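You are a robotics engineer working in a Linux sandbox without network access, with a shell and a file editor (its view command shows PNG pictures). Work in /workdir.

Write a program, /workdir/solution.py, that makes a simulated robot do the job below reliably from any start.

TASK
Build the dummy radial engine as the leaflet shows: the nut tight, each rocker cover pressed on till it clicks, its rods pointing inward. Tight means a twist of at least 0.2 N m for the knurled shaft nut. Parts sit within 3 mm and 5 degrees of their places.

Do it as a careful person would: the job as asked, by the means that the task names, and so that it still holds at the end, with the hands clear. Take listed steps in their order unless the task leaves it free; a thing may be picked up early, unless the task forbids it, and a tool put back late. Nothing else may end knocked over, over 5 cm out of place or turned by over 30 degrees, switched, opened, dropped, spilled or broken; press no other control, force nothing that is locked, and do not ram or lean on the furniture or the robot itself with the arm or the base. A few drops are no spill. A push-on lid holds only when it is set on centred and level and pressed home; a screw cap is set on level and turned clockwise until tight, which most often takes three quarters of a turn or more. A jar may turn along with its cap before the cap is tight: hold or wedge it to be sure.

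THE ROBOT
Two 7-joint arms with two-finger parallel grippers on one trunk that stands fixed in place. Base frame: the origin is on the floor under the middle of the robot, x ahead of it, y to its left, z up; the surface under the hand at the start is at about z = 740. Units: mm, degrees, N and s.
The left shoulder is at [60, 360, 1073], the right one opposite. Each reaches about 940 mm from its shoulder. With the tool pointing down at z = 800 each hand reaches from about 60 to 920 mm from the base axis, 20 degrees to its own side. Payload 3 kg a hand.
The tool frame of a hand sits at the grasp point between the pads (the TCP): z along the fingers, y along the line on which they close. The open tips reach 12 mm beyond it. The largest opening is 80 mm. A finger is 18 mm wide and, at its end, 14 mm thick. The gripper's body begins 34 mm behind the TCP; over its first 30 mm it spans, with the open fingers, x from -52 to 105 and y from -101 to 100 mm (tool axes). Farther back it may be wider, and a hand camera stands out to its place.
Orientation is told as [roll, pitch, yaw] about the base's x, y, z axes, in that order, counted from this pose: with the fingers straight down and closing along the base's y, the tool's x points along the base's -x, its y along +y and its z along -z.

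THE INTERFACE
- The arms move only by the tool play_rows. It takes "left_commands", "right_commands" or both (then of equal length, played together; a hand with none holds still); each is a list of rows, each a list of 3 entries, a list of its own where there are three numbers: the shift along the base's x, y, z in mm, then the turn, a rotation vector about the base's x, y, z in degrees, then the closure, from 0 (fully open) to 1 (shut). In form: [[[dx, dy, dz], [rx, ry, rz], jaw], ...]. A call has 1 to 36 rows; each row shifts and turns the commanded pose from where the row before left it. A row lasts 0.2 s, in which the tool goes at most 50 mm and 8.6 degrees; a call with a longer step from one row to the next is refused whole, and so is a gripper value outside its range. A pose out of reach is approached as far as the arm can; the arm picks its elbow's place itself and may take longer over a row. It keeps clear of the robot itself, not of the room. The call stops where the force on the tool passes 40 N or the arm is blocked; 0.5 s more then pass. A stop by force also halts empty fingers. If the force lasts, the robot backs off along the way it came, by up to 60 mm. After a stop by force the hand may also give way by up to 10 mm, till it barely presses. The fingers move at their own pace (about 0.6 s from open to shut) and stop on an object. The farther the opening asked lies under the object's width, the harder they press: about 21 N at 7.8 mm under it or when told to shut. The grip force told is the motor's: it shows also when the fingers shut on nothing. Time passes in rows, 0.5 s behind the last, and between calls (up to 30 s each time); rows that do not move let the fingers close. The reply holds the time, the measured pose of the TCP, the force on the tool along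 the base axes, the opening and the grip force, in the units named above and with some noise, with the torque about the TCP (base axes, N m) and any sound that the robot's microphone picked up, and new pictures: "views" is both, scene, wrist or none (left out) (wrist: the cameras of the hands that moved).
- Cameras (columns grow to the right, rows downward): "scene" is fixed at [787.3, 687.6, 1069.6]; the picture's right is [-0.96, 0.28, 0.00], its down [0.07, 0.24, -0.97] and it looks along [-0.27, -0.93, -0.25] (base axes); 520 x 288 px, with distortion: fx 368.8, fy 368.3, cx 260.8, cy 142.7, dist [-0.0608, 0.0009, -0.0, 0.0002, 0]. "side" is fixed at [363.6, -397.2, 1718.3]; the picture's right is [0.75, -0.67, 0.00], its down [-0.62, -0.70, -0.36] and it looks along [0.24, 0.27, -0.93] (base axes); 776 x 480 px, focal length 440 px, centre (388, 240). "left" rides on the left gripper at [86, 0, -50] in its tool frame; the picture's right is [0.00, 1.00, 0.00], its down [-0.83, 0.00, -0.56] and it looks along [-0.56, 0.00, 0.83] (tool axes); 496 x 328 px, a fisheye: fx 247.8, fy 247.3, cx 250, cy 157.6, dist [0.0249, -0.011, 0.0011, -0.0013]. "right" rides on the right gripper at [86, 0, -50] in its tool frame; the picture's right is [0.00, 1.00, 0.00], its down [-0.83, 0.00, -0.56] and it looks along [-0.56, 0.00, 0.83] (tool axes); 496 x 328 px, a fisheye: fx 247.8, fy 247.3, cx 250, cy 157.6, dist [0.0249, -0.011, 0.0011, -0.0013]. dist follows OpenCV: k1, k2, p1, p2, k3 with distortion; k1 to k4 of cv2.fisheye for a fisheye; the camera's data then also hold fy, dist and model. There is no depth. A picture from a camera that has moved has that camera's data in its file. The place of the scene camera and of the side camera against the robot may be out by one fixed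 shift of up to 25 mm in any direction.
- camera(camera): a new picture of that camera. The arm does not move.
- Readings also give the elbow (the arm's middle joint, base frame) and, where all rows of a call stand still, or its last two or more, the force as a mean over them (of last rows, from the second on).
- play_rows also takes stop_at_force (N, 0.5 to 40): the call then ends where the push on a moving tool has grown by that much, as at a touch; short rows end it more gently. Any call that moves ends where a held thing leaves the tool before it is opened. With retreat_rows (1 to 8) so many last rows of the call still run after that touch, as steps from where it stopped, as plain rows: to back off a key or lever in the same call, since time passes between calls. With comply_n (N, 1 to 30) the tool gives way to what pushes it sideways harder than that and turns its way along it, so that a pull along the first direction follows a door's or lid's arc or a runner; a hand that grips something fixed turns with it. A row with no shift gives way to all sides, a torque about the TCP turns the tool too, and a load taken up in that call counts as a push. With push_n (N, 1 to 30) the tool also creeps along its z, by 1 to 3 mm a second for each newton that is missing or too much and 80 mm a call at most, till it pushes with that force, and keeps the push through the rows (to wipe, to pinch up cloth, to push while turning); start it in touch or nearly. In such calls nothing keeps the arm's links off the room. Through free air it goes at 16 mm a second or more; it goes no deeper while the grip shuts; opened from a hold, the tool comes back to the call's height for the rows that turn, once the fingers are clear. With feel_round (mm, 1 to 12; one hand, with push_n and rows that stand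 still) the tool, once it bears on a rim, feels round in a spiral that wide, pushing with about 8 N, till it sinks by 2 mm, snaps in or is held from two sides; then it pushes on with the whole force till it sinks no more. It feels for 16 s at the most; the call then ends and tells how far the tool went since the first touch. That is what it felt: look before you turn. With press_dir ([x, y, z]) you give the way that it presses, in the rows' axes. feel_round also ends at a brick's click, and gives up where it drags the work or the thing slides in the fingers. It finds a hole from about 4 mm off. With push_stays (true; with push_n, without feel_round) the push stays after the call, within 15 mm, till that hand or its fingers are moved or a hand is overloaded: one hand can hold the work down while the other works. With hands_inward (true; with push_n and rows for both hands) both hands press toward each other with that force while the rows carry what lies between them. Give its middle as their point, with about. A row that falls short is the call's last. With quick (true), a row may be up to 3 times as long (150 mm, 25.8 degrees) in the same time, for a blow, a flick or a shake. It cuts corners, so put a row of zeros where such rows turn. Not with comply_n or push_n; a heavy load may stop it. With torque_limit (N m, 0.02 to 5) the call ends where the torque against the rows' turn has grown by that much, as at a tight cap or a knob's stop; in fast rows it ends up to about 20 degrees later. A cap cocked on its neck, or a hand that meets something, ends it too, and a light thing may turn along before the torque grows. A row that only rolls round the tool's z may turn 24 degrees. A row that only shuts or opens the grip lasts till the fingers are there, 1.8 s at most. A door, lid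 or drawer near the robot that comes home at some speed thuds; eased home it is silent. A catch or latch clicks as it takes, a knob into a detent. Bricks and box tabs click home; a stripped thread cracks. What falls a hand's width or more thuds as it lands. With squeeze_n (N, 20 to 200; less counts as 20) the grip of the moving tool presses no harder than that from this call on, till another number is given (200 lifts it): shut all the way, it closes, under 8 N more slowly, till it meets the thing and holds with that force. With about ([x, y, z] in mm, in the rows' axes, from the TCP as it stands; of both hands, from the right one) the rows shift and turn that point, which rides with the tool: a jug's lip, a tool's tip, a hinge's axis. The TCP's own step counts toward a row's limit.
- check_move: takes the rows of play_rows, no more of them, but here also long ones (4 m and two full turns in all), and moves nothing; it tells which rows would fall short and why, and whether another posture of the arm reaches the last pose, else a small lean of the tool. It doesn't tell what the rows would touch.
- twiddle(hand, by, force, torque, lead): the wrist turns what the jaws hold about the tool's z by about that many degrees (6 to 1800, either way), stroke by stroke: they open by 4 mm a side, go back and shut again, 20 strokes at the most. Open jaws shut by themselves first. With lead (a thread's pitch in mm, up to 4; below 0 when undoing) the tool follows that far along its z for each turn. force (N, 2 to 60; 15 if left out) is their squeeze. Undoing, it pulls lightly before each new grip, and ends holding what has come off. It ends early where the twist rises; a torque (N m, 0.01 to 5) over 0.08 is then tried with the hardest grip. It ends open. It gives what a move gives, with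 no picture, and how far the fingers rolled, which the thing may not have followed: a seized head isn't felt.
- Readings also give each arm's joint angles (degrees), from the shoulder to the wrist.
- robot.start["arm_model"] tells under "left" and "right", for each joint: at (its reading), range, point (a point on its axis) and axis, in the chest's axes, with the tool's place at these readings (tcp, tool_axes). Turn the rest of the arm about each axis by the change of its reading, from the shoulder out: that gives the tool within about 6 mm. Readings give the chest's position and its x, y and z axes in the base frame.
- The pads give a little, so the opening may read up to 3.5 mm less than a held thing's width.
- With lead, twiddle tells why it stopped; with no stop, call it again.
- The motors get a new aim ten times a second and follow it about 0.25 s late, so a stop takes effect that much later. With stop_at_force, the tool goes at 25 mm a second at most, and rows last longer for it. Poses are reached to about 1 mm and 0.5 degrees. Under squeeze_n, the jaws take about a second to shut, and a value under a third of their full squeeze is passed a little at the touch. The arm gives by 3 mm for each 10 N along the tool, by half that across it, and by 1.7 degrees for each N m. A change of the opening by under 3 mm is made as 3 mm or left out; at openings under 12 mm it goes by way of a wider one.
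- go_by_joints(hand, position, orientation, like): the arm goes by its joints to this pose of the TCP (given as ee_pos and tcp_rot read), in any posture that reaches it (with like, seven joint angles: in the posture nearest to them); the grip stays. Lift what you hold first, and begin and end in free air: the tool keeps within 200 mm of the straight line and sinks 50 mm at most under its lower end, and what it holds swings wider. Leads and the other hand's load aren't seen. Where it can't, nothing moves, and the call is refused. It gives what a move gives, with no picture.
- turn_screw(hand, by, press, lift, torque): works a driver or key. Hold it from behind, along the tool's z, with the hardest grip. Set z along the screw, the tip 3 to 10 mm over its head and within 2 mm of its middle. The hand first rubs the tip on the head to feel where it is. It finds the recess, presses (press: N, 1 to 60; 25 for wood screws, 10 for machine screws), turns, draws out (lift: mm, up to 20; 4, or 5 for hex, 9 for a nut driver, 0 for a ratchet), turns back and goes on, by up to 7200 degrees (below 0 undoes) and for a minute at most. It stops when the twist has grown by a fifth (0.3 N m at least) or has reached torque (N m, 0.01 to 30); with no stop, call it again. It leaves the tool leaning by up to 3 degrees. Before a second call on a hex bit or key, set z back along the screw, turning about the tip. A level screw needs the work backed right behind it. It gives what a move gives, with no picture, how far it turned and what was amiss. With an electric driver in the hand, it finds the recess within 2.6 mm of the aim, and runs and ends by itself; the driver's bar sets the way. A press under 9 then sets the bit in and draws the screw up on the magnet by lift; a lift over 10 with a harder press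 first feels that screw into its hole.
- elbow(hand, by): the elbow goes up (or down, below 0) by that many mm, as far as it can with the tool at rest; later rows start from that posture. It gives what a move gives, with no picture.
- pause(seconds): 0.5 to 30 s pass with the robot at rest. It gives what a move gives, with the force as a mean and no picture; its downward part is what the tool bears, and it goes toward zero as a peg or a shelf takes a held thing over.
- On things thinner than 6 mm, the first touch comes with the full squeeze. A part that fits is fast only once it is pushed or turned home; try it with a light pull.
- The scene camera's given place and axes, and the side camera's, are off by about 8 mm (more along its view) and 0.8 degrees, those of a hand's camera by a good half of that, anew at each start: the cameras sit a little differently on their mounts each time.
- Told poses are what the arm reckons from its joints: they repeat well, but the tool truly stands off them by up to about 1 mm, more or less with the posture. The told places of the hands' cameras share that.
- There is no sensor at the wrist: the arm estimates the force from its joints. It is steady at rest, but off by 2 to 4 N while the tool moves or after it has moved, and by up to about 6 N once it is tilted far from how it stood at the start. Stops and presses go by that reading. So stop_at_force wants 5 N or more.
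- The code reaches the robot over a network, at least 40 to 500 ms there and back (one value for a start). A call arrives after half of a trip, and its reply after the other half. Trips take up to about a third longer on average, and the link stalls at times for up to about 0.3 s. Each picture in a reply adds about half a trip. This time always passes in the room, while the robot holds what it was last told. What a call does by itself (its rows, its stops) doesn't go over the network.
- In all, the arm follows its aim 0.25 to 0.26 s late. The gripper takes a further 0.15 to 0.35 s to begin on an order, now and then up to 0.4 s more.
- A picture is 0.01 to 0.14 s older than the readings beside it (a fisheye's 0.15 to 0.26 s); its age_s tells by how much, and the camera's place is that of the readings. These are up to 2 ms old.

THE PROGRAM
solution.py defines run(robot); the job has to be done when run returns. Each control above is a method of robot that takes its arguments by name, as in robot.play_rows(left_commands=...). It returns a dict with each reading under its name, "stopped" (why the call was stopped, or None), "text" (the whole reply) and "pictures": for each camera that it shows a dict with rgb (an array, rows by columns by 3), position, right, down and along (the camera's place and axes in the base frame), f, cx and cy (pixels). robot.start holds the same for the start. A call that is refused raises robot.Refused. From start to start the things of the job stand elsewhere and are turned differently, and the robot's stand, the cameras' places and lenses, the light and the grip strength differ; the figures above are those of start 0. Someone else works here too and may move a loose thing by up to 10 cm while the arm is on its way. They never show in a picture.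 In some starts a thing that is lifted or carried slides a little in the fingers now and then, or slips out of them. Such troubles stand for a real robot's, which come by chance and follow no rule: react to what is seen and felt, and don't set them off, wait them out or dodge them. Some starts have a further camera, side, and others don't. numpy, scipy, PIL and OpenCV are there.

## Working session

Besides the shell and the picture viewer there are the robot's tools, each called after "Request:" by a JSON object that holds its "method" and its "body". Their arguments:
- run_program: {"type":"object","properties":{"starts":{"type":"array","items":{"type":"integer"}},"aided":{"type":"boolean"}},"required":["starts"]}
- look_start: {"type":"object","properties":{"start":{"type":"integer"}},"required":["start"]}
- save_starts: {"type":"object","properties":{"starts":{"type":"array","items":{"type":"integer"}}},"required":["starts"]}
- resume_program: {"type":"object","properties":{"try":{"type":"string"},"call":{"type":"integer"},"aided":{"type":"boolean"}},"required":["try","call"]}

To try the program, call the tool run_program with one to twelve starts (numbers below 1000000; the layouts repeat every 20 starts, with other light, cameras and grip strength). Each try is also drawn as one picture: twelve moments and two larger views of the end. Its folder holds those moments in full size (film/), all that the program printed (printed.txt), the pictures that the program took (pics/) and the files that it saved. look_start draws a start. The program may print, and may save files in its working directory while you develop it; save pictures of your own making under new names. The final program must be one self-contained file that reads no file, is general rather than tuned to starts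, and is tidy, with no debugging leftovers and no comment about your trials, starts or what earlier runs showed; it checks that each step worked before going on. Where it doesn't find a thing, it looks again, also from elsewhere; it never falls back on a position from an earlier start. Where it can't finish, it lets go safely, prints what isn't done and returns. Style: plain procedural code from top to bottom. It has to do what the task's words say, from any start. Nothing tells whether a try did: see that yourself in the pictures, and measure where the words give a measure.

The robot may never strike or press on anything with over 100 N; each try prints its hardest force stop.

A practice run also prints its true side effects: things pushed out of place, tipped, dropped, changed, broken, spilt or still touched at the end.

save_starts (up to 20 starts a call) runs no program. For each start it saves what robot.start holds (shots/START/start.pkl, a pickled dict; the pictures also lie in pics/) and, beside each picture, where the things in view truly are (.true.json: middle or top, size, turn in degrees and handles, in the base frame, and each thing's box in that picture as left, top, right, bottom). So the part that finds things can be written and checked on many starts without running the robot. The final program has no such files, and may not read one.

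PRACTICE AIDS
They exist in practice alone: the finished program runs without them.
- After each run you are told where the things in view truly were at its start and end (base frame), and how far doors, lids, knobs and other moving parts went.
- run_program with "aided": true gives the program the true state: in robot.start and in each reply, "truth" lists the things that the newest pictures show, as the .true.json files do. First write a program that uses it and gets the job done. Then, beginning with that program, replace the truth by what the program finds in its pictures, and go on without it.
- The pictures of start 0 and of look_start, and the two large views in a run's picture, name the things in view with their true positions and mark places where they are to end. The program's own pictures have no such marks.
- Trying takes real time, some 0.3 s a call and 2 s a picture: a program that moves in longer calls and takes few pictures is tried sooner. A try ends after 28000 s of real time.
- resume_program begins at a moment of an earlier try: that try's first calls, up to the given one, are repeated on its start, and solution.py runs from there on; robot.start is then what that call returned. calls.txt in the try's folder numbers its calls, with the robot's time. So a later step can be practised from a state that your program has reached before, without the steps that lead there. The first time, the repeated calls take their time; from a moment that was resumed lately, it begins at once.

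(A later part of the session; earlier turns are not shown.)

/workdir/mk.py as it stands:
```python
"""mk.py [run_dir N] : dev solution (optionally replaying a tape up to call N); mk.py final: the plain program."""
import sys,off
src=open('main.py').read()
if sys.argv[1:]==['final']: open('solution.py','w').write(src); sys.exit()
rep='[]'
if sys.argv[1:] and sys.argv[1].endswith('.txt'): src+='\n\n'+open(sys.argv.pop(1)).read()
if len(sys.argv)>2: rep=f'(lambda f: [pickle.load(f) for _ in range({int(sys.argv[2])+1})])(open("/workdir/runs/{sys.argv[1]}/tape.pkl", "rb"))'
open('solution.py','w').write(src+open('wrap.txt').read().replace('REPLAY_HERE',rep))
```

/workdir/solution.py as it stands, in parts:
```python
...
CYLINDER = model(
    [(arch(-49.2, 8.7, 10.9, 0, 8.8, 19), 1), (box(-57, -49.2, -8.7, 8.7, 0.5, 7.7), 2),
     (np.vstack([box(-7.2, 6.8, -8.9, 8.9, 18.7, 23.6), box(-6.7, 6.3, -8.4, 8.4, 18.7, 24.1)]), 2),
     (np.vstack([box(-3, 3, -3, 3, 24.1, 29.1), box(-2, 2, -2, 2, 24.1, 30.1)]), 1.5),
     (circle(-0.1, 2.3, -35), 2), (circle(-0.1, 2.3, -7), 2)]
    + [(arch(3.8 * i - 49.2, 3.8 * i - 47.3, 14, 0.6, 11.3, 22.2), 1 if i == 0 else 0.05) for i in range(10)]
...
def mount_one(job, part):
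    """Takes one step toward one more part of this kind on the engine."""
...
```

```bash
cd /workdir; sed -n 108,120p runs/038_start173/log.txt | cut -c1-150; grep -c REFUSED runs/038_start173/log.txt; sed -n 64,76p runs/038_start173/calls.txt | cut -c1-150; tail -1 runs/039_start173/log.txt;  tail -1 runs/039_start180/log.txt; ls -l --time-style=full-iso runs/039_start173/{solution.py,log.txt,film.png} runs/039_start180/{solution.py,log.txt,film.png}; ps aux --sort=-%cpu | head -5
```

```text
   fit engine q 0.82 [ 0.27  1.58 -1.85 -0.3   0.09 -0.44] at [ 557.88 -129.07  738.15] 3.9
#89 165.9 r3 [537.2, -70.8, 915.0] [0.0, 0.2, 179.9] op 80.0 0.1 F [0.0, 0.7, 1.1] T -0.02  
#90 167.0 rJ [567.9, -190.6, 915.1] [-0.2, 0.3, 179.9] op 80.0 0.1 F [0.8, 1.1, 1.2] T -0.04   [18, 11, 1, 130, 0, 39, -161]
#91 168.4 r4 [568.1, -190.9, 905.1] [0.0, 0.2, 179.9] op 80.0 0.2 F [1.1, -0.4, 1.9] T 0.0 PIC 
   fit engine q 0.86 [ 1.24  1.75 -2.72 -0.26  0.08 -0.41] at [ 558.84 -128.83  737.28] 4.0
MOUNT [ 1.07  3.04 -0.67  0.    0.04 -0.54] [ 556.19 -129.77] 4.4 misfit 0.35
PARTS [('gea', 544, 150, 0, 1.0), ('roc', 352, -221, -18, 0.99), ('roc', 404, -288, -19, 0.98), ('roc', 350, -154, -16, 0.98), ('roc', 555, -266, 15, 
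ROOM [ 280. -456.  636.  296.] -542.0 670.12 440.0 1487
PLAN cylinder right hold 0 cost 0 w 28/42 tilt 0 from [357.54 -44.3  740.  ] 10 seat 1
#92 177.1 r2 [567.9, -190.7, 915.1] [0.0, 0.2, 179.9] op 80.0 0.1 F [0.2, 0.3, -1.2] T -0.07  
#93 178.6 rJ [419.9, -47.7, 915.1] [-0.1, 0.1, -170.1] op 80.0 0.1 F [0.4, -0.1, 1.3] T 0.03   [29, 3, 12, 142, -1, 36, -148]
#94 180.6 r7 [336.8, -47.6, 831.3] [-0.1, 0.1, -170.2] op 42.0 0.1 F [0.5, -0.4, 1.8] T -0.03 PIC 
   fit cylinder q 0.65 [ 0.54 -0.15  0.    0.    0.   -0.25] at [358.1  -44.35 740.  ] 9.5
0
64 120.0 s play_rows
65 121.3 s go_by_joints
66 122.9 s play_rows
67 125.0 s play_rows
68 128.2 s go_by_joints
69 129.8 s play_rows
70 131.5 s play_rows
71 133.2 s go_by_joints
72 134.6 s play_rows
73 136.0 s play_rows
74 139.4 s go_by_joints
75 142.4 s go_by_joints
76 143.8 s play_rows
END cpu 65
END cpu 64
-rw-r--r-- 1 agent agent 1542246 1970-01-01 00:00:00.000000000 +0000 runs/039_start173/film.png
-rw-r--r-- 1 agent agent   65515 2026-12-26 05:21:43.878625407 +0000 runs/039_start173/log.txt
-rw-r--r-- 1 agent agent   88702 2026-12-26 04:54:29.148603743 +0000 runs/039_start173/solution.py
-rw-r--r-- 1 agent agent 1390477 1970-01-01 00:00:00.000000000 +0000 runs/039_start180/film.png
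-rw-r--r-- 1 agent agent   65186 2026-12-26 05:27:37.411810272 +0000 runs/039_start180/log.txt
-rw-r--r-- 1 agent agent   88702 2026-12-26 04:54:29.355432881 +0000 runs/039_start180/solution.py
USER       PID %CPU %MEM    VSZ   RSS TTY      STAT START   TIME COMMAND
root      9025  0.4  0.0      0     0 ?        I    Dec25   1:30 [kdamond.0]
root         1  0.3  0.3  67176 14596 ?        S<Ll Dec25   4:16 /process_api --firecracker-init --addr 0.0.0.0:2024 --max-ws-buffer-size 32768 --block-local-connections --log-vsock-port 5002 --control-vsock-port 5001 --listen-vsock-port 2024 --tcp-readiness-only --auth-required
root     10283  0.0  0.0      0     0 ?        I    02:06   0:02 [kworker/1:2-virtio_vsock]
```

```bash
cd /workdir; for r in runs/038_start*; do echo $r $(stat -c %y $r/solution.py | cut -c12-19) $(stat -c %y $r/log.txt | cut -c12-19) $(grep -c "^#" $r/log.txt); done
cat > /tmp/x.txt <<'EOF'
def build(job):
    mount_one(job, CYLINDER)


def withdraw(job):
    pass
EOF
python3 mk.py /tmp/x.txt 038_start173 91; tail -c 300 solution.py | head -3; grep -n "tape.pkl" solution.py | cut -c1-200
```

```text
runs/038_start159 03:15:19 03:55:02 493
runs/038_start167 03:15:49 03:52:15 500
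runs/038_start171 03:15:17 03:58:11 550
runs/038_start173 03:15:52 04:39:17 1951
runs/038_start174 03:15:16 03:55:32 518
runs/038_start175 03:15:15 03:55:21 484
runs/038_start176 03:15:48 03:54:43 508
runs/038_start178 03:15:52 03:54:13 539
print"] = lambda *a, **k: __import__("builtins").print(*a, **k) if k else shout(*a)
    t = time.process_time()
    try:
1744:    tape = open(os.devnull if offline else "tape.pkl", "wb")
1745:    old = (lambda f: [pickle.load(f) for _ in range(92)])(open("/workdir/runs/038_start173/tape.pkl", "rb"))
```

Request:
{"method": "resume_program", "body": {"try": "038_start173", "call": 91}}

```text
start 173: the program ran to its end; ended at 222 s after 22 calls; force stops 0; side effects: none; picture: runs/040_start173/film.png
truly, at the start (base frame, mm): engine backplate middle [496.0, -79.0, 787.0], turned -86.0 degrees; finned cylinder middle [334.0, -49.0, 755.0], turned 10.0 degrees; finned cylinder middle [429.0, 70.0, 755.0], turned -1.0 degrees; finned cylinder middle [335.0, 52.0, 755.0], turned 8.0 degrees; finned cylinder middle [518.0, 66.0, 755.0], turned -13.0 degrees; finned cylinder middle [434.0, 139.0, 755.0], turned -2.0 degrees; finned cylinder middle [418.0, 198.0, 755.0], turned -4.0 degrees; finned cylinder middle [347.0, 304.0, 755.0], turned 10.0 degrees; crankcase front middle [671.0, 242.0, 754.0], turned -124.0 degrees; ignition ring middle [535.0, -388.0, 744.0], turned -71.0 degrees; gear housing middle [543.0, 150.0, 752.0], turned -41.0 degrees; rocker cover middle [333.0, -150.0, 746.0], turned -16.0 degrees; rocker cover middle [537.0, -271.0, 746.0], turned 15.0 degrees; rocker cover middle [335.0, -216.0, 746.0], turned -17.0 degrees; rocker cover middle [435.0, -226.0, 746.0], turned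 2.0 degrees; rocker cover middle [387.0, -283.0, 746.0], turned -19.0 degrees
truly, at the end (base frame, mm): engine backplate middle [534.0, -130.0, 787.0], turned -87.0 degrees; finned cylinder middle [596.0, -126.0, 775.0], turned 3.0 degrees; finned cylinder middle [429.0, 70.0, 755.0], turned -1.0 degrees; finned cylinder middle [335.0, 52.0, 755.0], turned 8.0 degrees; finned cylinder middle [518.0, 66.0, 755.0], turned -13.0 degrees; finned cylinder middle [434.0, 139.0, 755.0], turned -2.0 degrees; finned cylinder middle [418.0, 198.0, 755.0], turned -4.0 degrees; finned cylinder middle [347.0, 304.0, 755.0], turned 10.0 degrees; crankcase front middle [671.0, 242.0, 754.0], turned -124.0 degrees; ignition ring middle [535.0, -388.0, 744.0], turned -71.0 degrees; gear housing middle [543.0, 150.0, 752.0], turned -41.0 degrees; rocker cover middle [333.0, -150.0, 746.0], turned -16.0 degrees; rocker cover middle [537.0, -271.0, 746.0], turned 15.0 degrees; rocker cover middle [335.0, -216.0, 746.0], turned -17.0 degrees; rocker cover middle [435.0, -226.0, 746.0], turned 2.0 degrees; rocker cover middle [387.0, -283.0, 746.0], turned -19.0 degrees
#30 Looking again: the plate is not where it was
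#113 Not done: 6 x cylinder not mounted; 1 x crankcase front not mounted; 1 x ignition ring not mounted; 1 x gear housing not mounted; 1 x shaft nut not mounted; 7 x rocker cover not mounted; the nut is not tight
```

```bash
cd /workdir; tail -42 runs/040_start173/log.txt | cut -c1-170; python3 mk.py final; cp -r src src_041; python3 -m pyflakes solution.py 2>&1 | head; awk 'length>120' solution.py; wc solution.py; grep -n "open(\|pickle\|import" solution.py; cat src/a2.py
```

```text
#91 168.4 r4 [568.1, -190.9, 905.1] [0.0, 0.2, 179.9] op 80.0 0.2 F [1.1, -0.4, 1.9] T 0.0 PIC 
   fit engine q 0.86 [-1.89 -1.04 -2.7   0.19 -0.19 -0.41] at [ 558.84 -128.82  737.3 ] -150.3
MOUNT [ 1.08  3.01 -0.67 -0.    0.03 -0.54] [ 556.19 -129.78] -149.9 misfit 0.35
PARTS [('gea', 544, 150, 0, 1.0), ('roc', 352, -221, -18, 1.0), ('roc', 405, -288, -19, 0.98), ('roc', 350, -154, -16, 0.98), ('roc', 555, -266, 14, 0.97), ('roc', 453, -
ROOM [ 280. -456.  636.  296.] -542.0 670.12 440.0 1487
#92 181.4 r2 [567.5, -190.8, 915.1] [0.0, 0.2, 179.9] op 80.0 0.0 F [0.8, -0.3, 0.4] T -0.09  
#93 184.9 rJ [555.7, -129.5, 914.9] [-0.2, 0.0, 70.2] op 80.0 0.1 F [2.6, -0.2, 1.3] T 0.02   [27, 12, -2, 128, 0, 40, -46]
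#94 186.5 r5 [556.2, -129.5, 879.5] [-0.2, 0.0, 70.2] op 80.0 0.2 F [-0.2, 0.6, 0.8] T 0.03 PIC 
   fit engine q 0.85 [ 0.12  0.04  0.02  0.08  0.01 -0.07] at [ 556.11 -129.88  740.02] -149.9
#95 187.3 r1 [555.7, -130.0, 859.4] [-0.2, 0.0, 70.2] op 80.0 0.1 F [0.9, 1.2, 1.7] T 0.02  
#96 188.9 r1 [555.9, -130.3, 834.2] [-0.2, 0.0, 70.2] op 80.0 0.1 F [1.1, -1.1, 1.8] T -0.05  
#97 190.7 r2 [556.5, -130.6, 834.4] [-0.2, 0.0, 70.2] op 7.2 44.9 F [2.9, -3.2, 1.3] T -0.15  
#98 193.5 r11 [533.4, -130.3, 834.5] [-0.1, 0.0, 70.0] op 7.2 44.9 F [7.8, -2.0, -0.3] T 0.08  
#99 195.7 r2 [533.4, -130.2, 834.4] [-0.1, 0.0, 70.1] op 80.0 0.0 F [0.5, -0.4, 0.0] T 0.07  
#100 197.3 r5 [530.2, -129.4, 879.5] [-0.1, 0.0, 70.1] op 80.0 0.0 F [0.0, 0.5, 1.8] T -0.12 PIC 
   fit engine q 0.84 [-1.57  1.01 -0.07  0.05 -0.02 -1.01] at [ 533.05 -129.86  739.93] -150.9
PLAN cylinder right hold 0 cost 0 w 28/42 tilt 0 from [357.56 -44.3  740.  ] 10 seat 3
#101 199.1 r3 [530.5, -129.2, 914.7] [-0.1, 0.0, 70.1] op 80.0 0.0 F [-0.1, 0.4, 0.9] T -0.12  
#102 202.3 rJ [419.8, -47.9, 915.2] [0.0, 0.3, -170.2] op 80.0 0.0 F [0.7, -0.1, 0.9] T -0.14   [33, 2, 8, 142, -1, 36, -148]
#103 204.3 r7 [336.5, -47.4, 831.0] [0.0, 0.3, -170.2] op 42.0 0.1 F [0.8, 0.0, 1.3] T -0.06 PIC 
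   fit cylinder q 0.65 [ 0.38 -0.21  0.    0.    0.    0.17] at [357.97 -44.45 740.  ] 9.8
#104 205.3 r1 [337.1, -47.6, 800.9] [0.0, 0.2, -170.2] op 42.0 0.0 F [0.9, 1.3, 0.5] T 0.08  
#105 208.3 r12 [337.3, -47.7, 755.4] [0.0, 0.3, -170.2] op 42.0 0.0 F [0.4, 2.1, 2.4] T 0.06  
#106 209.7 r2 [337.4, -48.0, 755.4] [0.0, 0.2, -170.3] op 27.4 45.2 F [0.1, 1.6, 1.6] T -0.07  
   carry 125.0
#107 212.1 r7 [420.0, -48.0, 864.1] [0.0, 0.0, -170.2] op 27.4 44.8 F [-1.3, 0.5, 0.6] T -0.25  
#108 213.5 rJ [598.9, -126.2, 864.7] [0.0, 0.0, -176.8] op 27.6 45.1 F [1.5, 0.4, -0.5] T -0.3   [20, 24, 4, 119, -3, 37, -158]
#109 214.9 r4 [598.9, -126.1, 864.7] [0.0, 0.0, -176.8] op 27.6 45.4 F [1.2, 0.3, -0.5] T -0.29 PIC 
   fit cylinder q 0.75 [-0.33  0.39  1.11  0.37 -0.3   0.16] at [ 619.51 -124.55  849.81] 3.4
   fit cylinder q 0.75 [-0.28  0.41  1.17  0.42 -0.28  0.18] at [ 619.57 -124.53  849.87] 3.4
   fit engine q 0.83 [-0.63  0.11  0.3  -0.09 -0.1   0.07] at [ 533.66 -129.66  740.3 ] -150.9
#110 216.5 r4 [599.7, -125.9, 809.2] [0.2, -0.3, -176.8] op 27.6 44.8 F [1.0, -0.2, 0.5] T -0.05  
#111 219.5 r12 [600.2, -125.7, 775.2] [0.3, -0.3, -176.8] op 27.6 44.9 F [0.5, 0.9, 2.7] T -0.04  
ENTER cylinder True height 0.2 err [ 0.19  0.26 -0.04]
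#112 220.7 r2 [600.3, -125.6, 774.1] [0.3, -0.3, -176.8] op 42.6 0.1 F [1.4, 1.1, 0.8] T -0.01  
#113 222.3 r5 [599.6, -125.5, 819.0] [0.3, -0.3, -176.8] op 42.6 0.0 F [0.6, 0.5, -0.6] T -0.08 PIC 
   fit cylinder q 0.64 [-0.08  0.19  0.21  0.08 -0.01  0.04] at [ 620.45 -124.31  760.21] 3.5
   fit cylinder q 0.66 [-0.12  0.15 -5.37  0.02 -2.45 -0.09] at [ 620.42 -124.35  758.63] 3.3
   SEATED cylinder [-0.08  0.19  0.21  0.08 -0.01  0.04]
MOUNTED 1
SAY Not done: 6 x cylinder not mounted; 1 x crankcase front not mounted; 1 x ignition ring not mounted; 1 x gear housing not mounted; 1 x shaft nut not mounted; 7 x rocke
END cpu 15
python3.13: No module named pyflakes
 1725 11071 83185 solution.py
6:from itertools import chain
8:import cv2
9:import numpy as np
10:from scipy.ndimage import gaussian_filter
11:from scipy.optimize import least_squares
12:from scipy.spatial import ConvexHull
13:from scipy.spatial.transform import Rotation
# Finding a part that has fallen

def evidence(view, part, known):
    """Per pixel: 1 where it has the part's colour, -1 where it hasn't, 0 where a known thing may have given it."""
    mask = cv2.morphologyEx(colours(view)[part.colour].astype(np.uint8), cv2.MORPH_OPEN, disc(5))
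    unexplained = view.free.copy()
    for points in known:
        blank_out(view, points, unexplained)
    return np.where(mask, unexplained, -view.free)


def likely_spots(views, part, known, corners, step):
    """Yields the places in this box where the views agree that the part's colour fills the space, the surest first."""
    axes = [np.arange(low, high, step) for low, high in zip(*corners)]
    points, votes, total, count = lattice(*axes), 0.0, 1e-9, 0.0
    for view in views:
        uv, weight = project(view, points), np.maximum(np.linalg.norm(points - view.camera[:3, 3], axis=1), 180) ** -2
        seen = sample(view.free, uv)
        votes = votes + weight * sample(evidence(view, part, known), uv)
        total, count = total + weight * seen, count + seen
    solid = np.clip(votes / total - 0.1, 0, 1) * (count > 1.5)
    score = gaussian_filter(solid.reshape([len(axis) for axis in axes]), 7 / step, mode="constant").ravel()
    score *= np.exp((TABLE - points[:, 2]) / 80)
    radius = np.linalg.norm(part.core - part.core.mean(0), axis=1).max() + 8
    while score.max() > 0.05:
        spot = peak = points[score.argmax()]
        for _ in range(5):
            near = np.linalg.norm(points - spot, axis=1) < radius
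            spot = np.average(points, axis=0, weights=solid ** 2 * near + 1e-12)
        score[np.linalg.norm(points[:, None] - [spot, peak], axis=2).min(1) < radius] = 0
        yield spot


def rank(views, part, places, step, outlines):
    """The poses, each shifted by up to three steps, in the order of their agreement with the views; no two alike."""
    shifts, middle = lattice(*[step * np.arange(-3, 4)] * 3), apply(places[0], part.core.mean(0))
    moves = [(project(view, middle + shifts) - project(view, middle))[:, None].astype(np.float32) for view in views]
    hazes, scored = [cv2.GaussianBlur(view.grain, (0, 0), 0.55 * step) for view in views], []
    for place in places:
        score = -0.1 * np.maximum(TABLE - step - apply(place, part.cloud)[:, 2].min() - shifts[:, 2], 0)
        for view, move, haze in zip(views, moves, hazes):
            eye = apply(inv(place), view.camera[:3, 3]) - part.middle
            key = tuple(np.round(5 * eye / np.linalg.norm(eye)))
            if key not in outlines:
                keep = outline(part, eye + part.middle)
                keep = keep[spread(part.weight[keep], 64)]
                outlines[key] = np.vstack([part.point[keep], part.point[keep] + 0.1 * part.tangent[keep], part.core])
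            uv = project(view, apply(place, outlines[key])).astype(np.float32)
            along = uv[64:128] - uv[:64]
            expected = -doubled(along / np.maximum(np.linalg.norm(along, axis=1, keepdims=True), 0.05)).ravel() / 64
            score += (sample(haze, uv[:64] + move).reshape(len(shifts), -1) @ expected
                      + 0.15 * sample(view.body, uv[128:] + move).mean(1))
        scored.append((score.max(), pose(*shifts[score.argmax()]) @ place))
    kept, marks = [], np.array([(-30, 0, 0), (0, 0, 30), (0, 0, 0)])[not part.keyed:]
    for _, place in sorted(scored, key=lambda entry: -entry[0]):
        if len(kept) < 25 * step and all(np.abs(apply(place, marks) - other).max() > 3 * step for _, other in kept):
            kept.append((place, apply(place, marks)))
    return [place for place, _ in kept]


def find_fallen(views, part, known, spot):
    """The pose of a part that lies any way up near this spot, and the fit's quality."""
    centre, outlines, axes = pose(*part.core.mean(0)), {}, np.array([1, 1, 1, 1, 1, part.keyed])
    for view in views:
        view.body = evidence(view, part, known)
    places = [pose(*spot, yaw) @ pose(pitch=pitch) @ pose(yaw=spin - yaw) @ inv(centre)
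              for pitch in range(0, 91 if part in (RING, NUT) else 181, 15)
              for yaw in np.linspace(0, 360, int(24 * np.sin(np.radians(pitch))) + 2)[1:]
              for spin in range(0, 360, 15 if part.keyed else 360)]
    places = rank(views, part, places, 3.5, outlines)
    for step, lean in ((1.8, 7), (1, 3)):
        leans = [centre @ nudge([0, 0, 0, *turn]) @ inv(centre)
                 for turn in np.unique(lattice(*[(-lean, 0, lean)] * 3) * axes[3:], axis=0)]
        places = rank(views, part, [place @ turn for place in places for turn in leans], step, outlines)
    fits, slack = [], axes * (2, 2, 2, 4, 4, 4)
    for place in places:
        place = refine(views, part, place, place, slack)[0]
        fits.append((place, np.mean([refine([view], part, place, place, slack / 4)[1] for view in views])))
    return best_fit(fits)
```

Request:
{"method": "run_program", "body": {"starts": [181,182,183,184,185,186,187,188,189,190,191,192]}}

```text
start 181: the program ran to its end; ended at 1820 s after 662 calls; force stops 0; side effects: none; picture: runs/041_start181/film.png
truly, at the start (base frame, mm): engine backplate middle [578.0, -80.0, 787.0], turned -90.0 degrees; finned cylinder middle [417.0, 67.0, 755.0], turned -8.0 degrees; finned cylinder middle [615.0, 72.0, 755.0], turned 11.0 degrees; finned cylinder middle [457.0, 128.0, 755.0], turned 1.0 degrees; finned cylinder middle [658.0, 154.0, 755.0], turned 14.0 degrees; finned cylinder middle [431.0, 190.0, 755.0], turned -14.0 degrees; finned cylinder middle [553.0, 160.0, 755.0], turned -1.0 degrees; finned cylinder middle [538.0, 294.0, 755.0], turned -20.0 degrees; crankcase front middle [776.0, 273.0, 754.0], turned -2.0 degrees; ignition ring middle [737.0, -416.0,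 744.0], turned 110.0 degrees; gear housing middle [414.0, 385.0, 752.0], turned -161.0 degrees; rocker cover middle [407.0, -217.0, 746.0], turned 16.0 degrees; rocker cover middle [644.0, -219.0, 746.0], turned 14.0 degrees; rocker cover middle [435.0, -287.0, 746.0], turned -30.0 degrees; rocker cover middle [542.0, -276.0, 746.0], turned -2.0 degrees; rocker cover middle [397.0, -350.0, 746.0], turned -5.0 degrees
truly, at the end (base frame, mm): engine backplate middle [578.0, -80.0, 787.0], turned -90.0 degrees; finned cylinder middle [641.0, -80.0, 775.0], turned 0.0 degrees; finned cylinder middle [522.0, -53.0, 775.0], turned 154.0 degrees; finned cylinder middle [617.0, -129.0, 775.0], turned -51.0 degrees; finned cylinder middle [564.0, -141.0, 775.0], turned -103.0 degrees; finned cylinder middle [564.0, -19.0, 775.0], turned 102.0 degrees; finned cylinder middle [617.0, -31.0, 775.0], turned 52.0 degrees; finned cylinder middle [522.0, -107.0, 775.0], turned -154.0 degrees; crankcase front middle [578.0, -80.0, 782.0], turned 6.0 degrees; ignition ring middle [737.0, -416.0, 744.0], turned 110.0 degrees; gear housing middle [414.0, 385.0, 752.0], turned -161.0 degrees; rocker cover middle [407.0, -217.0, 746.0], turned 16.0 degrees; rocker cover middle [644.0, -219.0, 746.0], turned 14.0 degrees; rocker cover middle [435.0, -287.0, 746.0], turned -30.0 degrees; rocker cover middle [542.0, -276.0, 746.0], turned -2.0 degrees; rocker cover middle [397.0, -350.0, 746.0], turned -5.0 degrees
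Looking again: the crankcase front slipped out of the fingers
Looking again: no crankcase front can be taken
Looking again: no crankcase front can be taken
Looking again: no crankcase front can be taken
Looking again: no crankcase front can be taken
Looking again: no crankcase front can be taken
Looking again: no crankcase front can be taken
Stopping: too much went wrong
Not done: 1 x crankcase front not mounted; 1 x ignition ring not mounted; 1 x gear housing not mounted; 1 x shaft nut not mounted; 7 x rocker cover not mounted; the nut is not tight

start 182: the program ran to its end; ended at 1128 s after 573 calls; force stops 0; side effects: none; picture: runs/041_start182/film.png
truly, at the start (base frame, mm): engine backplate middle [632.0, -83.0, 787.0], turned -96.0 degrees; finned cylinder middle [461.0, -52.0, 755.0], turned -2.0 degrees; finned cylinder middle [552.0, 67.0, 755.0], turned 16.0 degrees; finned cylinder middle [456.0, 104.0, 755.0], turned 17.0 degrees; finned cylinder middle [694.0, 105.0, 755.0], turned 34.0 degrees; finned cylinder middle [482.0, 187.0, 755.0], turned 3.0 degrees; finned cylinder middle [594.0, 215.0, 755.0], turned 2.0 degrees; finned cylinder middle [473.0, 296.0, 755.0], turned -17.0 degrees; crankcase front middle [753.0, 251.0, 754.0], turned -139.0 degrees; ignition ring middle [738.0, -319.0, 744.0], turned -77.0 degrees; gear housing middle [630.0, 285.0, 752.0], turned 74.0 degrees; rocker cover middle [461.0, -210.0, 746.0], turned -35.0 degrees; rocker cover middle [606.0, -229.0, 746.0], turned 4.0 degrees; rocker cover middle [505.0, -286.0, 746.0], turned -3.0 degrees; rocker cover middle [595.0, -296.0, 746.0], turned -16.0 degrees; rocker cover middle [472.0, -344.0, 746.0], turned -5.0 degrees
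truly, at the end (base frame, mm): engine backplate middle [686.0, -96.0, 787.0], turned -101.0 degrees; finned cylinder middle [748.0, -107.0, 775.0], turned -10.0 degrees; finned cylinder middle [684.0, -32.0, 775.0], turned 92.0 degrees; finned cylinder middle [734.0, -54.0, 775.0], turned 42.0 degrees; finned cylinder middle [626.0, -112.0, 775.0], turned -165.0 degrees; finned cylinder middle [716.0, -151.0, 775.0], turned -63.0 degrees; finned cylinder middle [635.0, -58.0, 775.0], turned 144.0 degrees; finned cylinder middle [661.0, -153.0, 775.0], turned -114.0 degrees; crankcase front middle [687.0, -95.0, 782.0], turned 159.0 degrees; ignition ring middle [686.0, -95.0, 786.0], turned -139.0 degrees; gear housing middle [687.0, -95.0, 808.0], turned -79.0 degrees; rocker cover middle [738.0, -51.0, 790.0], turned 41.0 degrees; rocker cover middle [620.0, -114.0, 790.0], turned -166.0 degrees; rocker cover middle [684.0, -27.0, 790.0], turned 92.0 degrees; rocker cover middle [719.0, -156.0, 790.0], turned -63.0 degrees; rocker cover middle [754.0, -108.0, 790.0], turned -12.0 degrees
Looking again: the plate is not where it was
Looking again: the cylinder slipped out of the fingers
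The nut took a twist of 0.26 N m.
The engine is built.

start 183: the program ran to its end; ended at 1046 s after 531 calls; force stops 0; side effects: none; picture: runs/041_start183/film.png
truly, at the start (base frame, mm): engine backplate middle [608.0, -133.0, 787.0], turned -99.0 degrees; finned cylinder middle [433.0, -116.0, 755.0], turned -15.0 degrees; finned cylinder middle [543.0, 26.0, 755.0], turned 1.0 degrees; finned cylinder middle [455.0, 30.0, 755.0], turned -3.0 degrees; finned cylinder middle [584.0, 86.0, 755.0], turned 7.0 degrees; finned cylinder middle [448.0, 114.0, 755.0], turned -3.0 degrees; finned cylinder middle [649.0, 154.0, 755.0], turned -4.0 degrees; finned cylinder middle [504.0, 224.0, 755.0], turned -20.0 degrees; crankcase front middle [674.0, 74.0, 754.0], turned -90.0 degrees; ignition ring middle [661.0, -526.0, 744.0], turned 5.0 degrees; gear housing middle [679.0, 223.0, 752.0], turned 41.0 degrees; rocker cover middle [442.0, -247.0, 746.0], turned -9.0 degrees; rocker cover middle [612.0, -284.0, 746.0], turned 4.0 degrees; rocker cover middle [422.0, -316.0, 746.0], turned 31.0 degrees; rocker cover middle [511.0, -301.0, 746.0], turned -3.0 degrees; rocker cover middle [452.0, -396.0, 746.0], turned -5.0 degrees
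truly, at the end (base frame, mm): engine backplate middle [607.0, -131.0, 787.0], turned -102.0 degrees; finned cylinder middle [655.0, -91.0, 775.0], turned 40.0 degrees; finned cylinder middle [558.0, -93.0, 775.0], turned 143.0 degrees; finned cylinder middle [669.0, -144.0, 775.0], turned -11.0 degrees; finned cylinder middle [636.0, -188.0, 775.0], turned -62.0 degrees; finned cylinder middle [606.0, -68.0, 775.0], turned 91.0 degrees; finned cylinder middle [581.0, -188.0, 775.0], turned -115.0 degrees; finned cylinder middle [546.0, -146.0, 775.0], turned -166.0 degrees; crankcase front middle [608.0, -131.0, 782.0], turned 0.0 degrees; ignition ring middle [608.0, -131.0, 786.0], turned -167.0 degrees; gear housing middle [608.0, -131.0, 808.0], turned 110.0 degrees; rocker cover middle [606.0, -63.0, 790.0], turned 92.0 degrees; rocker cover middle [579.0, -193.0, 790.0], turned -115.0 degrees; rocker cover middle [553.0, -90.0, 790.0], turned 143.0 degrees; rocker cover middle [639.0, -192.0, 790.0], turned -63.0 degrees; rocker cover middle [660.0, -87.0, 790.0], turned 40.0 degrees
Looking again: the gear housing slipped out of the fingers
The nut took a twist of 0.32 N m.
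The engine is built.

start 184: the program ran to its end; ended at 1016 s after 474 calls; force stops 0; side effects: none; picture: runs/041_start184/film.png
truly, at the start (base frame, mm): engine backplate middle [476.0, -90.0, 787.0], turned 95.0 degrees; finned cylinder middle [358.0, 53.0, 755.0], turned 6.0 degrees; finned cylinder middle [488.0, 65.0, 755.0], turned 7.0 degrees; finned cylinder middle [355.0, 134.0, 755.0], turned -15.0 degrees; finned cylinder middle [581.0, 88.0, 755.0], turned -28.0 degrees; finned cylinder middle [382.0, 197.0, 755.0], turned -4.0 degrees; finned cylinder middle [491.0, 136.0, 755.0], turned -37.0 degrees; finned cylinder middle [443.0, 280.0, 755.0], turned -18.0 degrees; crankcase front middle [751.0, 218.0, 754.0], turned 155.0 degrees; ignition ring middle [643.0, -273.0, 744.0], turned 25.0 degrees; gear housing middle [696.0, 120.0, 752.0], turned -142.0 degrees; rocker cover middle [411.0, -239.0, 746.0], turned -6.0 degrees; rocker cover middle [520.0, -234.0, 746.0], turned -3.0 degrees; rocker cover middle [405.0, -296.0, 746.0], turned -20.0 degrees; rocker cover middle [501.0, -287.0, 746.0], turned -7.0 degrees; rocker cover middle [473.0, -415.0, 746.0], turned -21.0 degrees
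truly, at the end (base frame, mm): engine backplate middle [477.0, -90.0, 787.0], turned 86.0 degrees; finned cylinder middle [495.0, -29.0, 775.0], turned 73.0 degrees; finned cylinder middle [434.0, -137.0, 775.0], turned -132.0 degrees; finned cylinder middle [441.0, -38.0, 775.0], turned 125.0 degrees; finned cylinder middle [532.0, -121.0, 775.0], turned -28.0 degrees; finned cylinder middle [487.0, -152.0, 775.0], turned -80.0 degrees; finned cylinder middle [536.0, -67.0, 775.0], turned 23.0 degrees; finned cylinder middle [414.0, -85.0, 775.0], turned 175.0 degrees; crankcase front middle [477.0, -90.0, 782.0], turned -29.0 degrees; ignition ring middle [478.0, -90.0, 786.0], turned -159.0 degrees; gear housing middle [477.0, -90.0, 808.0], turned 33.0 degrees; rocker cover middle [409.0, -85.0, 790.0], turned 176.0 degrees; rocker cover middle [431.0, -141.0, 790.0], turned -133.0 degrees; rocker cover middle [537.0, -123.0, 790.0], turned -30.0 degrees; rocker cover middle [488.0, -158.0, 790.0], turned -81.0 degrees; rocker cover middle [541.0, -64.0, 790.0], turned 22.0 degrees
The nut took a twist of 0.46 N m.
The engine is built.

start 185: the program ran to its end; ended at 977 s after 477 calls; force stops 0; side effects: none; picture: runs/041_start185/film.png
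truly, at the start (base frame, mm): engine backplate middle [563.0, -87.0, 787.0], turned -90.0 degrees; finned cylinder middle [395.0, 6.0, 755.0], turned 19.0 degrees; finned cylinder middle [409.0, -58.0, 755.0], turned -5.0 degrees; finned cylinder middle [396.0, 109.0, 755.0], turned 3.0 degrees; finned cylinder middle [573.0, 95.0, 755.0], turned 2.0 degrees; finned cylinder middle [369.0, 165.0, 755.0], turned -3.0 degrees; finned cylinder middle [462.0, 170.0, 755.0], turned -11.0 degrees; finned cylinder middle [395.0, 242.0, 755.0], turned 22.0 degrees; crankcase front middle [725.0, 125.0, 754.0], turned 156.0 degrees; ignition ring middle [357.0, -135.0, 744.0], turned -85.0 degrees; gear housing middle [581.0, 240.0, 752.0], turned 120.0 degrees; rocker cover middle [355.0, -221.0, 746.0], turned -29.0 degrees; rocker cover middle [585.0, -265.0, 746.0], turned -12.0 degrees; rocker cover middle [380.0, -289.0, 746.0], turned 22.0 degrees; rocker cover middle [508.0, -276.0, 746.0], turned -24.0 degrees; rocker cover middle [399.0, -350.0, 746.0], turned 0.0 degrees
truly, at the end (base frame, mm): engine backplate middle [562.0, -86.0, 787.0], turned -93.0 degrees; finned cylinder middle [508.0, -56.0, 775.0], turned 151.0 degrees; finned cylinder middle [599.0, -137.0, 775.0], turned -55.0 degrees; finned cylinder middle [505.0, -110.0, 775.0], turned -157.0 degrees; finned cylinder middle [604.0, -39.0, 775.0], turned 47.0 degrees; finned cylinder middle [545.0, -146.0, 775.0], turned -106.0 degrees; finned cylinder middle [625.0, -90.0, 775.0], turned -3.0 degrees; finned cylinder middle [552.0, -24.0, 775.0], turned 99.0 degrees; crankcase front middle [563.0, -86.0, 782.0], turned 77.0 degrees; ignition ring middle [563.0, -85.0, 786.0], turned -89.0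 degrees; gear housing middle [563.0, -86.0, 808.0], turned 55.0 degrees; rocker cover middle [609.0, -36.0, 790.0], turned 49.0 degrees; rocker cover middle [544.0, -152.0, 790.0], turned -105.0 degrees; rocker cover middle [631.0, -90.0, 790.0], turned -2.0 degrees; rocker cover middle [602.0, -142.0, 790.0], turned -54.0 degrees; rocker cover middle [551.0, -18.0, 790.0], turned 101.0 degrees
The nut took a twist of 0.39 N m.
The engine is built.

start 186: the program ran to its end; ended at 1400 s after 598 calls; force stops 0; side effects: none; picture: runs/041_start186/film.png
truly, at the start (base frame, mm): engine backplate middle [493.0, -72.0, 787.0], turned -93.0 degrees; finned cylinder middle [368.0, 75.0, 755.0], turned -2.0 degrees; finned cylinder middle [517.0, 75.0, 755.0], turned -4.0 degrees; finned cylinder middle [383.0, 128.0, 755.0], turned 4.0 degrees; finned cylinder middle [488.0, 131.0, 755.0], turned 11.0 degrees; finned cylinder middle [396.0, 191.0, 755.0], turned 19.0 degrees; finned cylinder middle [484.0, 203.0, 755.0], turned 17.0 degrees; finned cylinder middle [405.0, 269.0, 755.0], turned 10.0 degrees; crankcase front middle [617.0, 119.0, 754.0], turned -86.0 degrees; ignition ring middle [612.0, -339.0, 744.0], turned -23.0 degrees; gear housing middle [577.0, 248.0, 752.0], turned -9.0 degrees; rocker cover middle [343.0, -230.0, 746.0], turned -7.0 degrees; rocker cover middle [525.0, -219.0, 746.0], turned -27.0 degrees; rocker cover middle [420.0, -287.0, 746.0], turned 15.0 degrees; rocker cover middle [503.0, -284.0, 746.0], turned -7.0 degrees; rocker cover middle [415.0, -350.0, 746.0], turned -3.0 degrees
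truly, at the end (base frame, mm): engine backplate middle [493.0, -71.0, 787.0], turned -101.0 degrees; finned cylinder middle [433.0, -87.0, 775.0], turned -166.0 degrees; finned cylinder middle [443.0, -33.0, 775.0], turned 143.0 degrees; finned cylinder middle [468.0, -128.0, 775.0], turned -114.0 degrees; finned cylinder middle [491.0, -8.0, 775.0], turned 90.0 degrees; finned cylinder middle [523.0, -127.0, 775.0], turned -62.0 degrees; finned cylinder middle [555.0, -83.0, 775.0], turned -11.0 degrees; finned cylinder middle [542.0, -30.0, 775.0], turned 41.0 degrees; crankcase front middle [493.0, -71.0, 782.0], turned 159.0 degrees; ignition ring middle [494.0, -71.0, 786.0], turned -106.0 degrees; gear housing middle [493.0, -71.0, 808.0], turned -170.0 degrees; rocker cover middle [546.0, -26.0, 790.0], turned 40.0 degrees; rocker cover middle [427.0, -88.0, 790.0], turned -165.0 degrees; rocker cover middle [492.0, -3.0, 790.0], turned 92.0 degrees; rocker cover middle [525.0, -132.0, 790.0], turned -63.0 degrees; rocker cover middle [561.0, -84.0, 790.0], turned -11.0 degrees
Looking again: the cylinder slipped out of the fingers
The nut took a twist of 0.24 N m.
Looking again: the fingers did not close well on a rocker cover
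The engine is built.

start 187: the program ran to its end; ended at 1023 s after 538 calls; force stops 0; side effects: none; picture: runs/041_start187/film.png
truly, at the start (base frame, mm): engine backplate middle [509.0, -134.0, 787.0], turned -91.0 degrees; finned cylinder middle [375.0, 8.0, 755.0], turned 19.0 degrees; finned cylinder middle [494.0, 12.0, 755.0], turned -13.0 degrees; finned cylinder middle [388.0, 74.0, 755.0], turned 0.0 degrees; finned cylinder middle [511.0, 77.0, 755.0], turned 22.0 degrees; finned cylinder middle [500.0, 219.0, 755.0], turned 21.0 degrees; finned cylinder middle [414.0, 134.0, 755.0], turned -20.0 degrees; finned cylinder middle [366.0, 207.0, 755.0], turned 16.0 degrees; crankcase front middle [611.0, 208.0, 754.0], turned -108.0 degrees; ignition ring middle [351.0, -195.0, 744.0], turned 147.0 degrees; gear housing middle [612.0, 59.0, 752.0], turned -161.0 degrees; rocker cover middle [368.0, -284.0, 746.0], turned -27.0 degrees; rocker cover middle [485.0, -285.0, 746.0], turned 10.0 degrees; rocker cover middle [395.0, -342.0, 746.0], turned 3.0 degrees; rocker cover middle [568.0, -320.0, 746.0], turned -3.0 degrees; rocker cover middle [404.0, -402.0, 746.0], turned 5.0 degrees
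truly, at the end (base frame, mm): engine backplate middle [510.0, -134.0, 787.0], turned -100.0 degrees; finned cylinder middle [507.0, -71.0, 775.0], turned 92.0 degrees; finned cylinder middle [449.0, -151.0, 775.0], turned -165.0 degrees; finned cylinder middle [540.0, -190.0, 775.0], turned -62.0 degrees; finned cylinder middle [557.0, -93.0, 775.0], turned 43.0 degrees; finned cylinder middle [486.0, -192.0, 775.0], turned -113.0 degrees; finned cylinder middle [459.0, -98.0, 775.0], turned 144.0 degrees; finned cylinder middle [572.0, -146.0, 775.0], turned -11.0 degrees; crankcase front middle [510.0, -135.0, 782.0], turned -119.0 degrees; ignition ring middle [511.0, -135.0, 786.0], turned 137.0 degrees; gear housing middle [510.0, -135.0, 808.0], turned 7.0 degrees; rocker cover middle [507.0, -66.0, 790.0], turned 92.0 degrees; rocker cover middle [444.0, -152.0, 790.0], turned -164.0 degrees; rocker cover middle [561.0, -88.0, 790.0], turned 40.0 degrees; rocker cover middle [483.0, -197.0, 790.0], turned -112.0 degrees; rocker cover middle [578.0, -146.0, 790.0], turned -11.0 degrees
Looking again: the fingers did not close well on a cylinder
The nut took a twist of 0.30 N m.
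The engine is built.

start 188: the program ran to its end; ended at 930 s after 470 calls; force stops 0; side effects: none; picture: runs/041_start188/film.png
truly, at the start (base frame, mm): engine backplate middle [651.0, -91.0, 787.0], turned -89.0 degrees; finned cylinder middle [471.0, 43.0, 755.0], turned -23.0 degrees; finned cylinder middle [603.0, 57.0, 755.0], turned 8.0 degrees; finned cylinder middle [474.0, 131.0, 755.0], turned 8.0 degrees; finned cylinder middle [574.0, 115.0, 755.0], turned 2.0 degrees; finned cylinder middle [495.0, 192.0, 755.0], turned 2.0 degrees; finned cylinder middle [678.0, 191.0, 755.0], turned 9.0 degrees; finned cylinder middle [507.0, 257.0, 755.0], turned 31.0 degrees; crankcase front middle [635.0, 276.0, 754.0], turned 79.0 degrees; ignition ring middle [485.0, -53.0, 744.0], turned 6.0 degrees; gear housing middle [800.0, 198.0, 752.0], turned 73.0 degrees; rocker cover middle [500.0, -143.0, 746.0], turned -16.0 degrees; rocker cover middle [700.0, -233.0, 746.0], turned 7.0 degrees; rocker cover middle [477.0, -267.0, 746.0], turned -9.0 degrees; rocker cover middle [707.0, -311.0, 746.0], turned -40.0 degrees; rocker cover middle [574.0, -239.0, 746.0], turned -4.0 degrees
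truly, at the end (base frame, mm): engine backplate middle [651.0, -91.0, 787.0], turned -92.0 degrees; finned cylinder middle [693.0, -43.0, 775.0], turned 50.0 degrees; finned cylinder middle [594.0, -115.0, 775.0], turned -157.0 degrees; finned cylinder middle [640.0, -29.0, 775.0], turned 100.0 degrees; finned cylinder middle [596.0, -61.0, 775.0], turned 152.0 degrees; finned cylinder middle [635.0, -151.0, 775.0], turned -105.0 degrees; finned cylinder middle [714.0, -93.0, 775.0], turned -2.0 degrees; finned cylinder middle [689.0, -142.0, 775.0], turned -55.0 degrees; crankcase front middle [652.0, -90.0, 782.0], turned 82.0 degrees; ignition ring middle [652.0, -90.0, 786.0], turned 55.0 degrees; gear housing middle [652.0, -90.0, 808.0], turned 60.0 degrees; rocker cover middle [591.0, -58.0, 790.0], turned 152.0 degrees; rocker cover middle [588.0, -117.0, 790.0], turned -156.0 degrees; rocker cover middle [696.0, -39.0, 790.0], turned 50.0 degrees; rocker cover middle [692.0, -146.0, 790.0], turned -54.0 degrees; rocker cover middle [633.0, -156.0, 790.0], turned -106.0 degrees
The nut took a twist of 0.44 N m.
The engine is built.

start 189: the program ran to its end; ended at 999 s after 485 calls; force stops 0; side effects: none; picture: runs/041_start189/film.png
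truly, at the start (base frame, mm): engine backplate middle [529.0, -125.0, 787.0], turned -89.0 degrees; finned cylinder middle [360.0, -4.0, 755.0], turned -12.0 degrees; finned cylinder middle [483.0, 14.0, 755.0], turned -4.0 degrees; finned cylinder middle [380.0, 70.0, 755.0], turned -3.0 degrees; finned cylinder middle [517.0, 88.0, 755.0], turned -6.0 degrees; finned cylinder middle [361.0, 142.0, 755.0], turned -12.0 degrees; finned cylinder middle [500.0, 168.0, 755.0], turned 10.0 degrees; finned cylinder middle [362.0, 225.0, 755.0], turned 5.0 degrees; crankcase front middle [628.0, 55.0, 754.0], turned -65.0 degrees; ignition ring middle [633.0, -453.0, 744.0], turned 147.0 degrees; gear housing middle [579.0, 236.0, 752.0], turned 139.0 degrees; rocker cover middle [366.0, -183.0, 746.0], turned -25.0 degrees; rocker cover middle [449.0, -263.0, 746.0], turned 8.0 degrees; rocker cover middle [378.0, -328.0, 746.0], turned -3.0 degrees; rocker cover middle [534.0, -286.0, 746.0], turned -32.0 degrees; rocker cover middle [498.0, -459.0, 746.0], turned -16.0 degrees
truly, at the end (base frame, mm): engine backplate middle [528.0, -126.0, 787.0], turned -94.0 degrees; finned cylinder middle [571.0, -79.0, 775.0], turned 47.0 degrees; finned cylinder middle [469.0, -148.0, 775.0], turned -159.0 degrees; finned cylinder middle [509.0, -185.0, 775.0], turned -107.0 degrees; finned cylinder middle [591.0, -130.0, 775.0], turned -6.0 degrees; finned cylinder middle [473.0, -94.0, 775.0], turned 150.0 degrees; finned cylinder middle [563.0, -177.0, 775.0], turned -56.0 degrees; finned cylinder middle [518.0, -63.0, 775.0], turned 98.0 degrees; crankcase front middle [528.0, -125.0, 782.0], turned 33.0 degrees; ignition ring middle [528.0, -126.0, 786.0], turned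 -114.0 degrees; gear housing middle [528.0, -125.0, 808.0], turned 55.0 degrees; rocker cover middle [567.0, -182.0, 790.0], turned -56.0 degrees; rocker cover middle [508.0, -191.0, 790.0], turned -107.0 degrees; rocker cover middle [574.0, -75.0, 790.0], turned 47.0 degrees; rocker cover middle [469.0, -91.0, 790.0], turned 150.0 degrees; rocker cover middle [518.0, -58.0, 790.0], turned 98.0 degrees
The nut took a twist of 0.43 N m.
The engine is built.

start 190: the program ran to its end; ended at 1021 s after 484 calls; force stops 0; side effects: none; picture: runs/041_start190/film.png
truly, at the start (base frame, mm): engine backplate middle [660.0, -82.0, 787.0], turned -89.0 degrees; finned cylinder middle [474.0, 64.0, 755.0], turned -13.0 degrees; finned cylinder middle [480.0, -13.0, 755.0], turned -30.0 degrees; finned cylinder middle [471.0, 142.0, 755.0], turned 2.0 degrees; finned cylinder middle [573.0, 80.0, 755.0], turned 16.0 degrees; finned cylinder middle [595.0, 269.0, 755.0], turned 1.0 degrees; finned cylinder middle [559.0, 165.0, 755.0], turned -8.0 degrees; finned cylinder middle [498.0, 286.0, 755.0], turned -11.0 degrees; crankcase front middle [717.0, 100.0, 754.0], turned 25.0 degrees; ignition ring middle [689.0, -263.0, 744.0], turned -160.0 degrees; gear housing middle [741.0, 200.0, 752.0], turned -177.0 degrees; rocker cover middle [478.0, -178.0, 746.0], turned -28.0 degrees; rocker cover middle [572.0, -221.0, 746.0], turned 11.0 degrees; rocker cover middle [498.0, -278.0, 746.0], turned -5.0 degrees; rocker cover middle [584.0, -294.0, 746.0], turned -13.0 degrees; rocker cover middle [500.0, -328.0, 746.0], turned -2.0 degrees
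truly, at the end (base frame, mm): engine backplate middle [659.0, -82.0, 787.0], turned -96.0 degrees; finned cylinder middle [721.0, -88.0, 775.0], turned -5.0 degrees; finned cylinder middle [703.0, -37.0, 775.0], turned 44.0 degrees; finned cylinder middle [693.0, -135.0, 775.0], turned -57.0 degrees; finned cylinder middle [651.0, -19.0, 775.0], turned 98.0 degrees; finned cylinder middle [599.0, -102.0, 775.0], turned -161.0 degrees; finned cylinder middle [638.0, -141.0, 775.0], turned -109.0 degrees; finned cylinder middle [606.0, -48.0, 775.0], turned 148.0 degrees; crankcase front middle [659.0, -82.0, 782.0], turned 70.0 degrees; ignition ring middle [659.0, -83.0, 786.0], turned -176.0 degrees; gear housing middle [659.0, -82.0, 808.0], turned -134.0 degrees; rocker cover middle [651.0, -14.0, 790.0], turned 97.0 degrees; rocker cover middle [594.0, -104.0, 790.0], turned -161.0 degrees; rocker cover middle [636.0, -146.0, 790.0], turned -109.0 degrees; rocker cover middle [707.0, -33.0, 790.0], turned 45.0 degrees; rocker cover middle [601.0, -45.0, 790.0], turned 147.0 degrees
The nut took a twist of 0.41 N m.
The engine is built.

start 191: the program ran to its end; ended at 1077 s after 539 calls; force stops 1, the hardest at 40 N; side effects: none; picture: runs/041_start191/film.png
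truly, at the start (base frame, mm): engine backplate middle [441.0, -136.0, 787.0], turned -94.0 degrees; finned cylinder middle [317.0, 17.0, 755.0], turned 1.0 degrees; finned cylinder middle [484.0, 17.0, 755.0], turned -6.0 degrees; finned cylinder middle [319.0, 75.0, 755.0], turned -4.0 degrees; finned cylinder middle [419.0, 72.0, 755.0], turned -1.0 degrees; finned cylinder middle [315.0, 142.0, 755.0], turned -8.0 degrees; finned cylinder middle [437.0, 177.0, 755.0], turned -22.0 degrees; finned cylinder middle [339.0, 243.0, 755.0], turned 26.0 degrees; crankcase front middle [590.0, 90.0, 754.0], turned 160.0 degrees; ignition ring middle [549.0, -348.0, 744.0], turned 176.0 degrees; gear housing middle [545.0, 229.0, 752.0], turned -23.0 degrees; rocker cover middle [323.0, -287.0, 746.0], turned -9.0 degrees; rocker cover middle [437.0, -286.0, 746.0], turned 3.0 degrees; rocker cover middle [360.0, -340.0, 746.0], turned 7.0 degrees; rocker cover middle [437.0, -346.0, 746.0], turned -2.0 degrees; rocker cover middle [448.0, -469.0, 746.0], turned 20.0 degrees
truly, at the end (base frame, mm): engine backplate middle [439.0, -134.0, 787.0], turned -101.0 degrees; finned cylinder middle [389.0, -96.0, 775.0], turned 144.0 degrees; finned cylinder middle [378.0, -150.0, 775.0], turned -165.0 degrees; finned cylinder middle [468.0, -189.0, 775.0], turned -63.0 degrees; finned cylinder middle [502.0, -146.0, 775.0], turned -11.0 degrees; finned cylinder middle [437.0, -71.0, 775.0], turned 92.0 degrees; finned cylinder middle [487.0, -93.0, 775.0], turned 40.0 degrees; finned cylinder middle [414.0, -191.0, 775.0], turned -113.0 degrees; crankcase front middle [439.0, -134.0, 782.0], turned 98.0 degrees; ignition ring middle [439.0, -133.0, 786.0], turned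 114.0 degrees; gear housing middle [439.0, -133.0, 808.0], turned 167.0 degrees; rocker cover middle [412.0, -196.0, 790.0], turned -112.0 degrees; rocker cover middle [385.0, -93.0, 790.0], turned 143.0 degrees; rocker cover middle [492.0, -89.0, 790.0], turned 40.0 degrees; rocker cover middle [437.0, -65.0, 790.0], turned 92.0 degrees; rocker cover middle [471.0, -195.0, 790.0], turned -62.0 degrees
Looking again: the fingers did not close well on a cylinder
The nut took a twist of 0.42 N m.
The engine is built.

start 192: the program ran to its end; ended at 875 s after 442 calls; force stops 0; side effects: none; picture: runs/041_start192/film.png
truly, at the start (base frame, mm): engine backplate middle [517.0, -126.0, 787.0], turned -92.0 degrees; finned cylinder middle [359.0, -75.0, 755.0], turned 3.0 degrees; finned cylinder middle [438.0, 22.0, 755.0], turned -11.0 degrees; finned cylinder middle [323.0, 58.0, 755.0], turned -18.0 degrees; finned cylinder middle [421.0, 78.0, 755.0], turned 3.0 degrees; finned cylinder middle [321.0, 130.0, 755.0], turned 19.0 degrees; finned cylinder middle [441.0, 175.0, 755.0], turned -15.0 degrees; finned cylinder middle [328.0, 225.0, 755.0], turned 0.0 degrees; crankcase front middle [562.0, 78.0, 754.0], turned 153.0 degrees; ignition ring middle [590.0, -443.0, 744.0], turned -115.0 degrees; gear housing middle [533.0, 200.0, 752.0], turned 133.0 degrees; rocker cover middle [360.0, -205.0, 746.0], turned -5.0 degrees; rocker cover middle [368.0, -270.0, 746.0], turned -10.0 degrees; rocker cover middle [443.0, -272.0, 746.0], turned 20.0 degrees; rocker cover middle [576.0, -315.0, 746.0], turned 16.0 degrees; rocker cover middle [363.0, -391.0, 746.0], turned -6.0 degrees
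truly, at the end (base frame, mm): engine backplate middle [518.0, -127.0, 787.0], turned -94.0 degrees; finned cylinder middle [581.0, -131.0, 775.0], turned -5.0 degrees; finned cylinder middle [500.0, -188.0, 775.0], turned -106.0 degrees; finned cylinder middle [560.0, -81.0, 775.0], turned 48.0 degrees; finned cylinder middle [459.0, -151.0, 775.0], turned -157.0 degrees; finned cylinder middle [508.0, -65.0, 775.0], turned 99.0 degrees; finned cylinder middle [463.0, -97.0, 775.0], turned 150.0 degrees; finned cylinder middle [554.0, -179.0, 775.0], turned -55.0 degrees; crankcase front middle [518.0, -128.0, 782.0], turned 148.0 degrees; ignition ring middle [518.0, -128.0, 786.0], turned -104.0 degrees; gear housing middle [518.0, -128.0, 808.0], turned 53.0 degrees; rocker cover middle [557.0, -184.0, 790.0], turned -55.0 degrees; rocker cover middle [507.0, -60.0, 790.0], turned 99.0 degrees; rocker cover middle [499.0, -193.0, 790.0], turned -106.0 degrees; rocker cover middle [454.0, -154.0, 790.0], turned -158.0 degrees; rocker cover middle [564.0, -77.0, 790.0], turned 48.0 degrees
The nut took a twist of 0.44 N m.
The engine is built.
```

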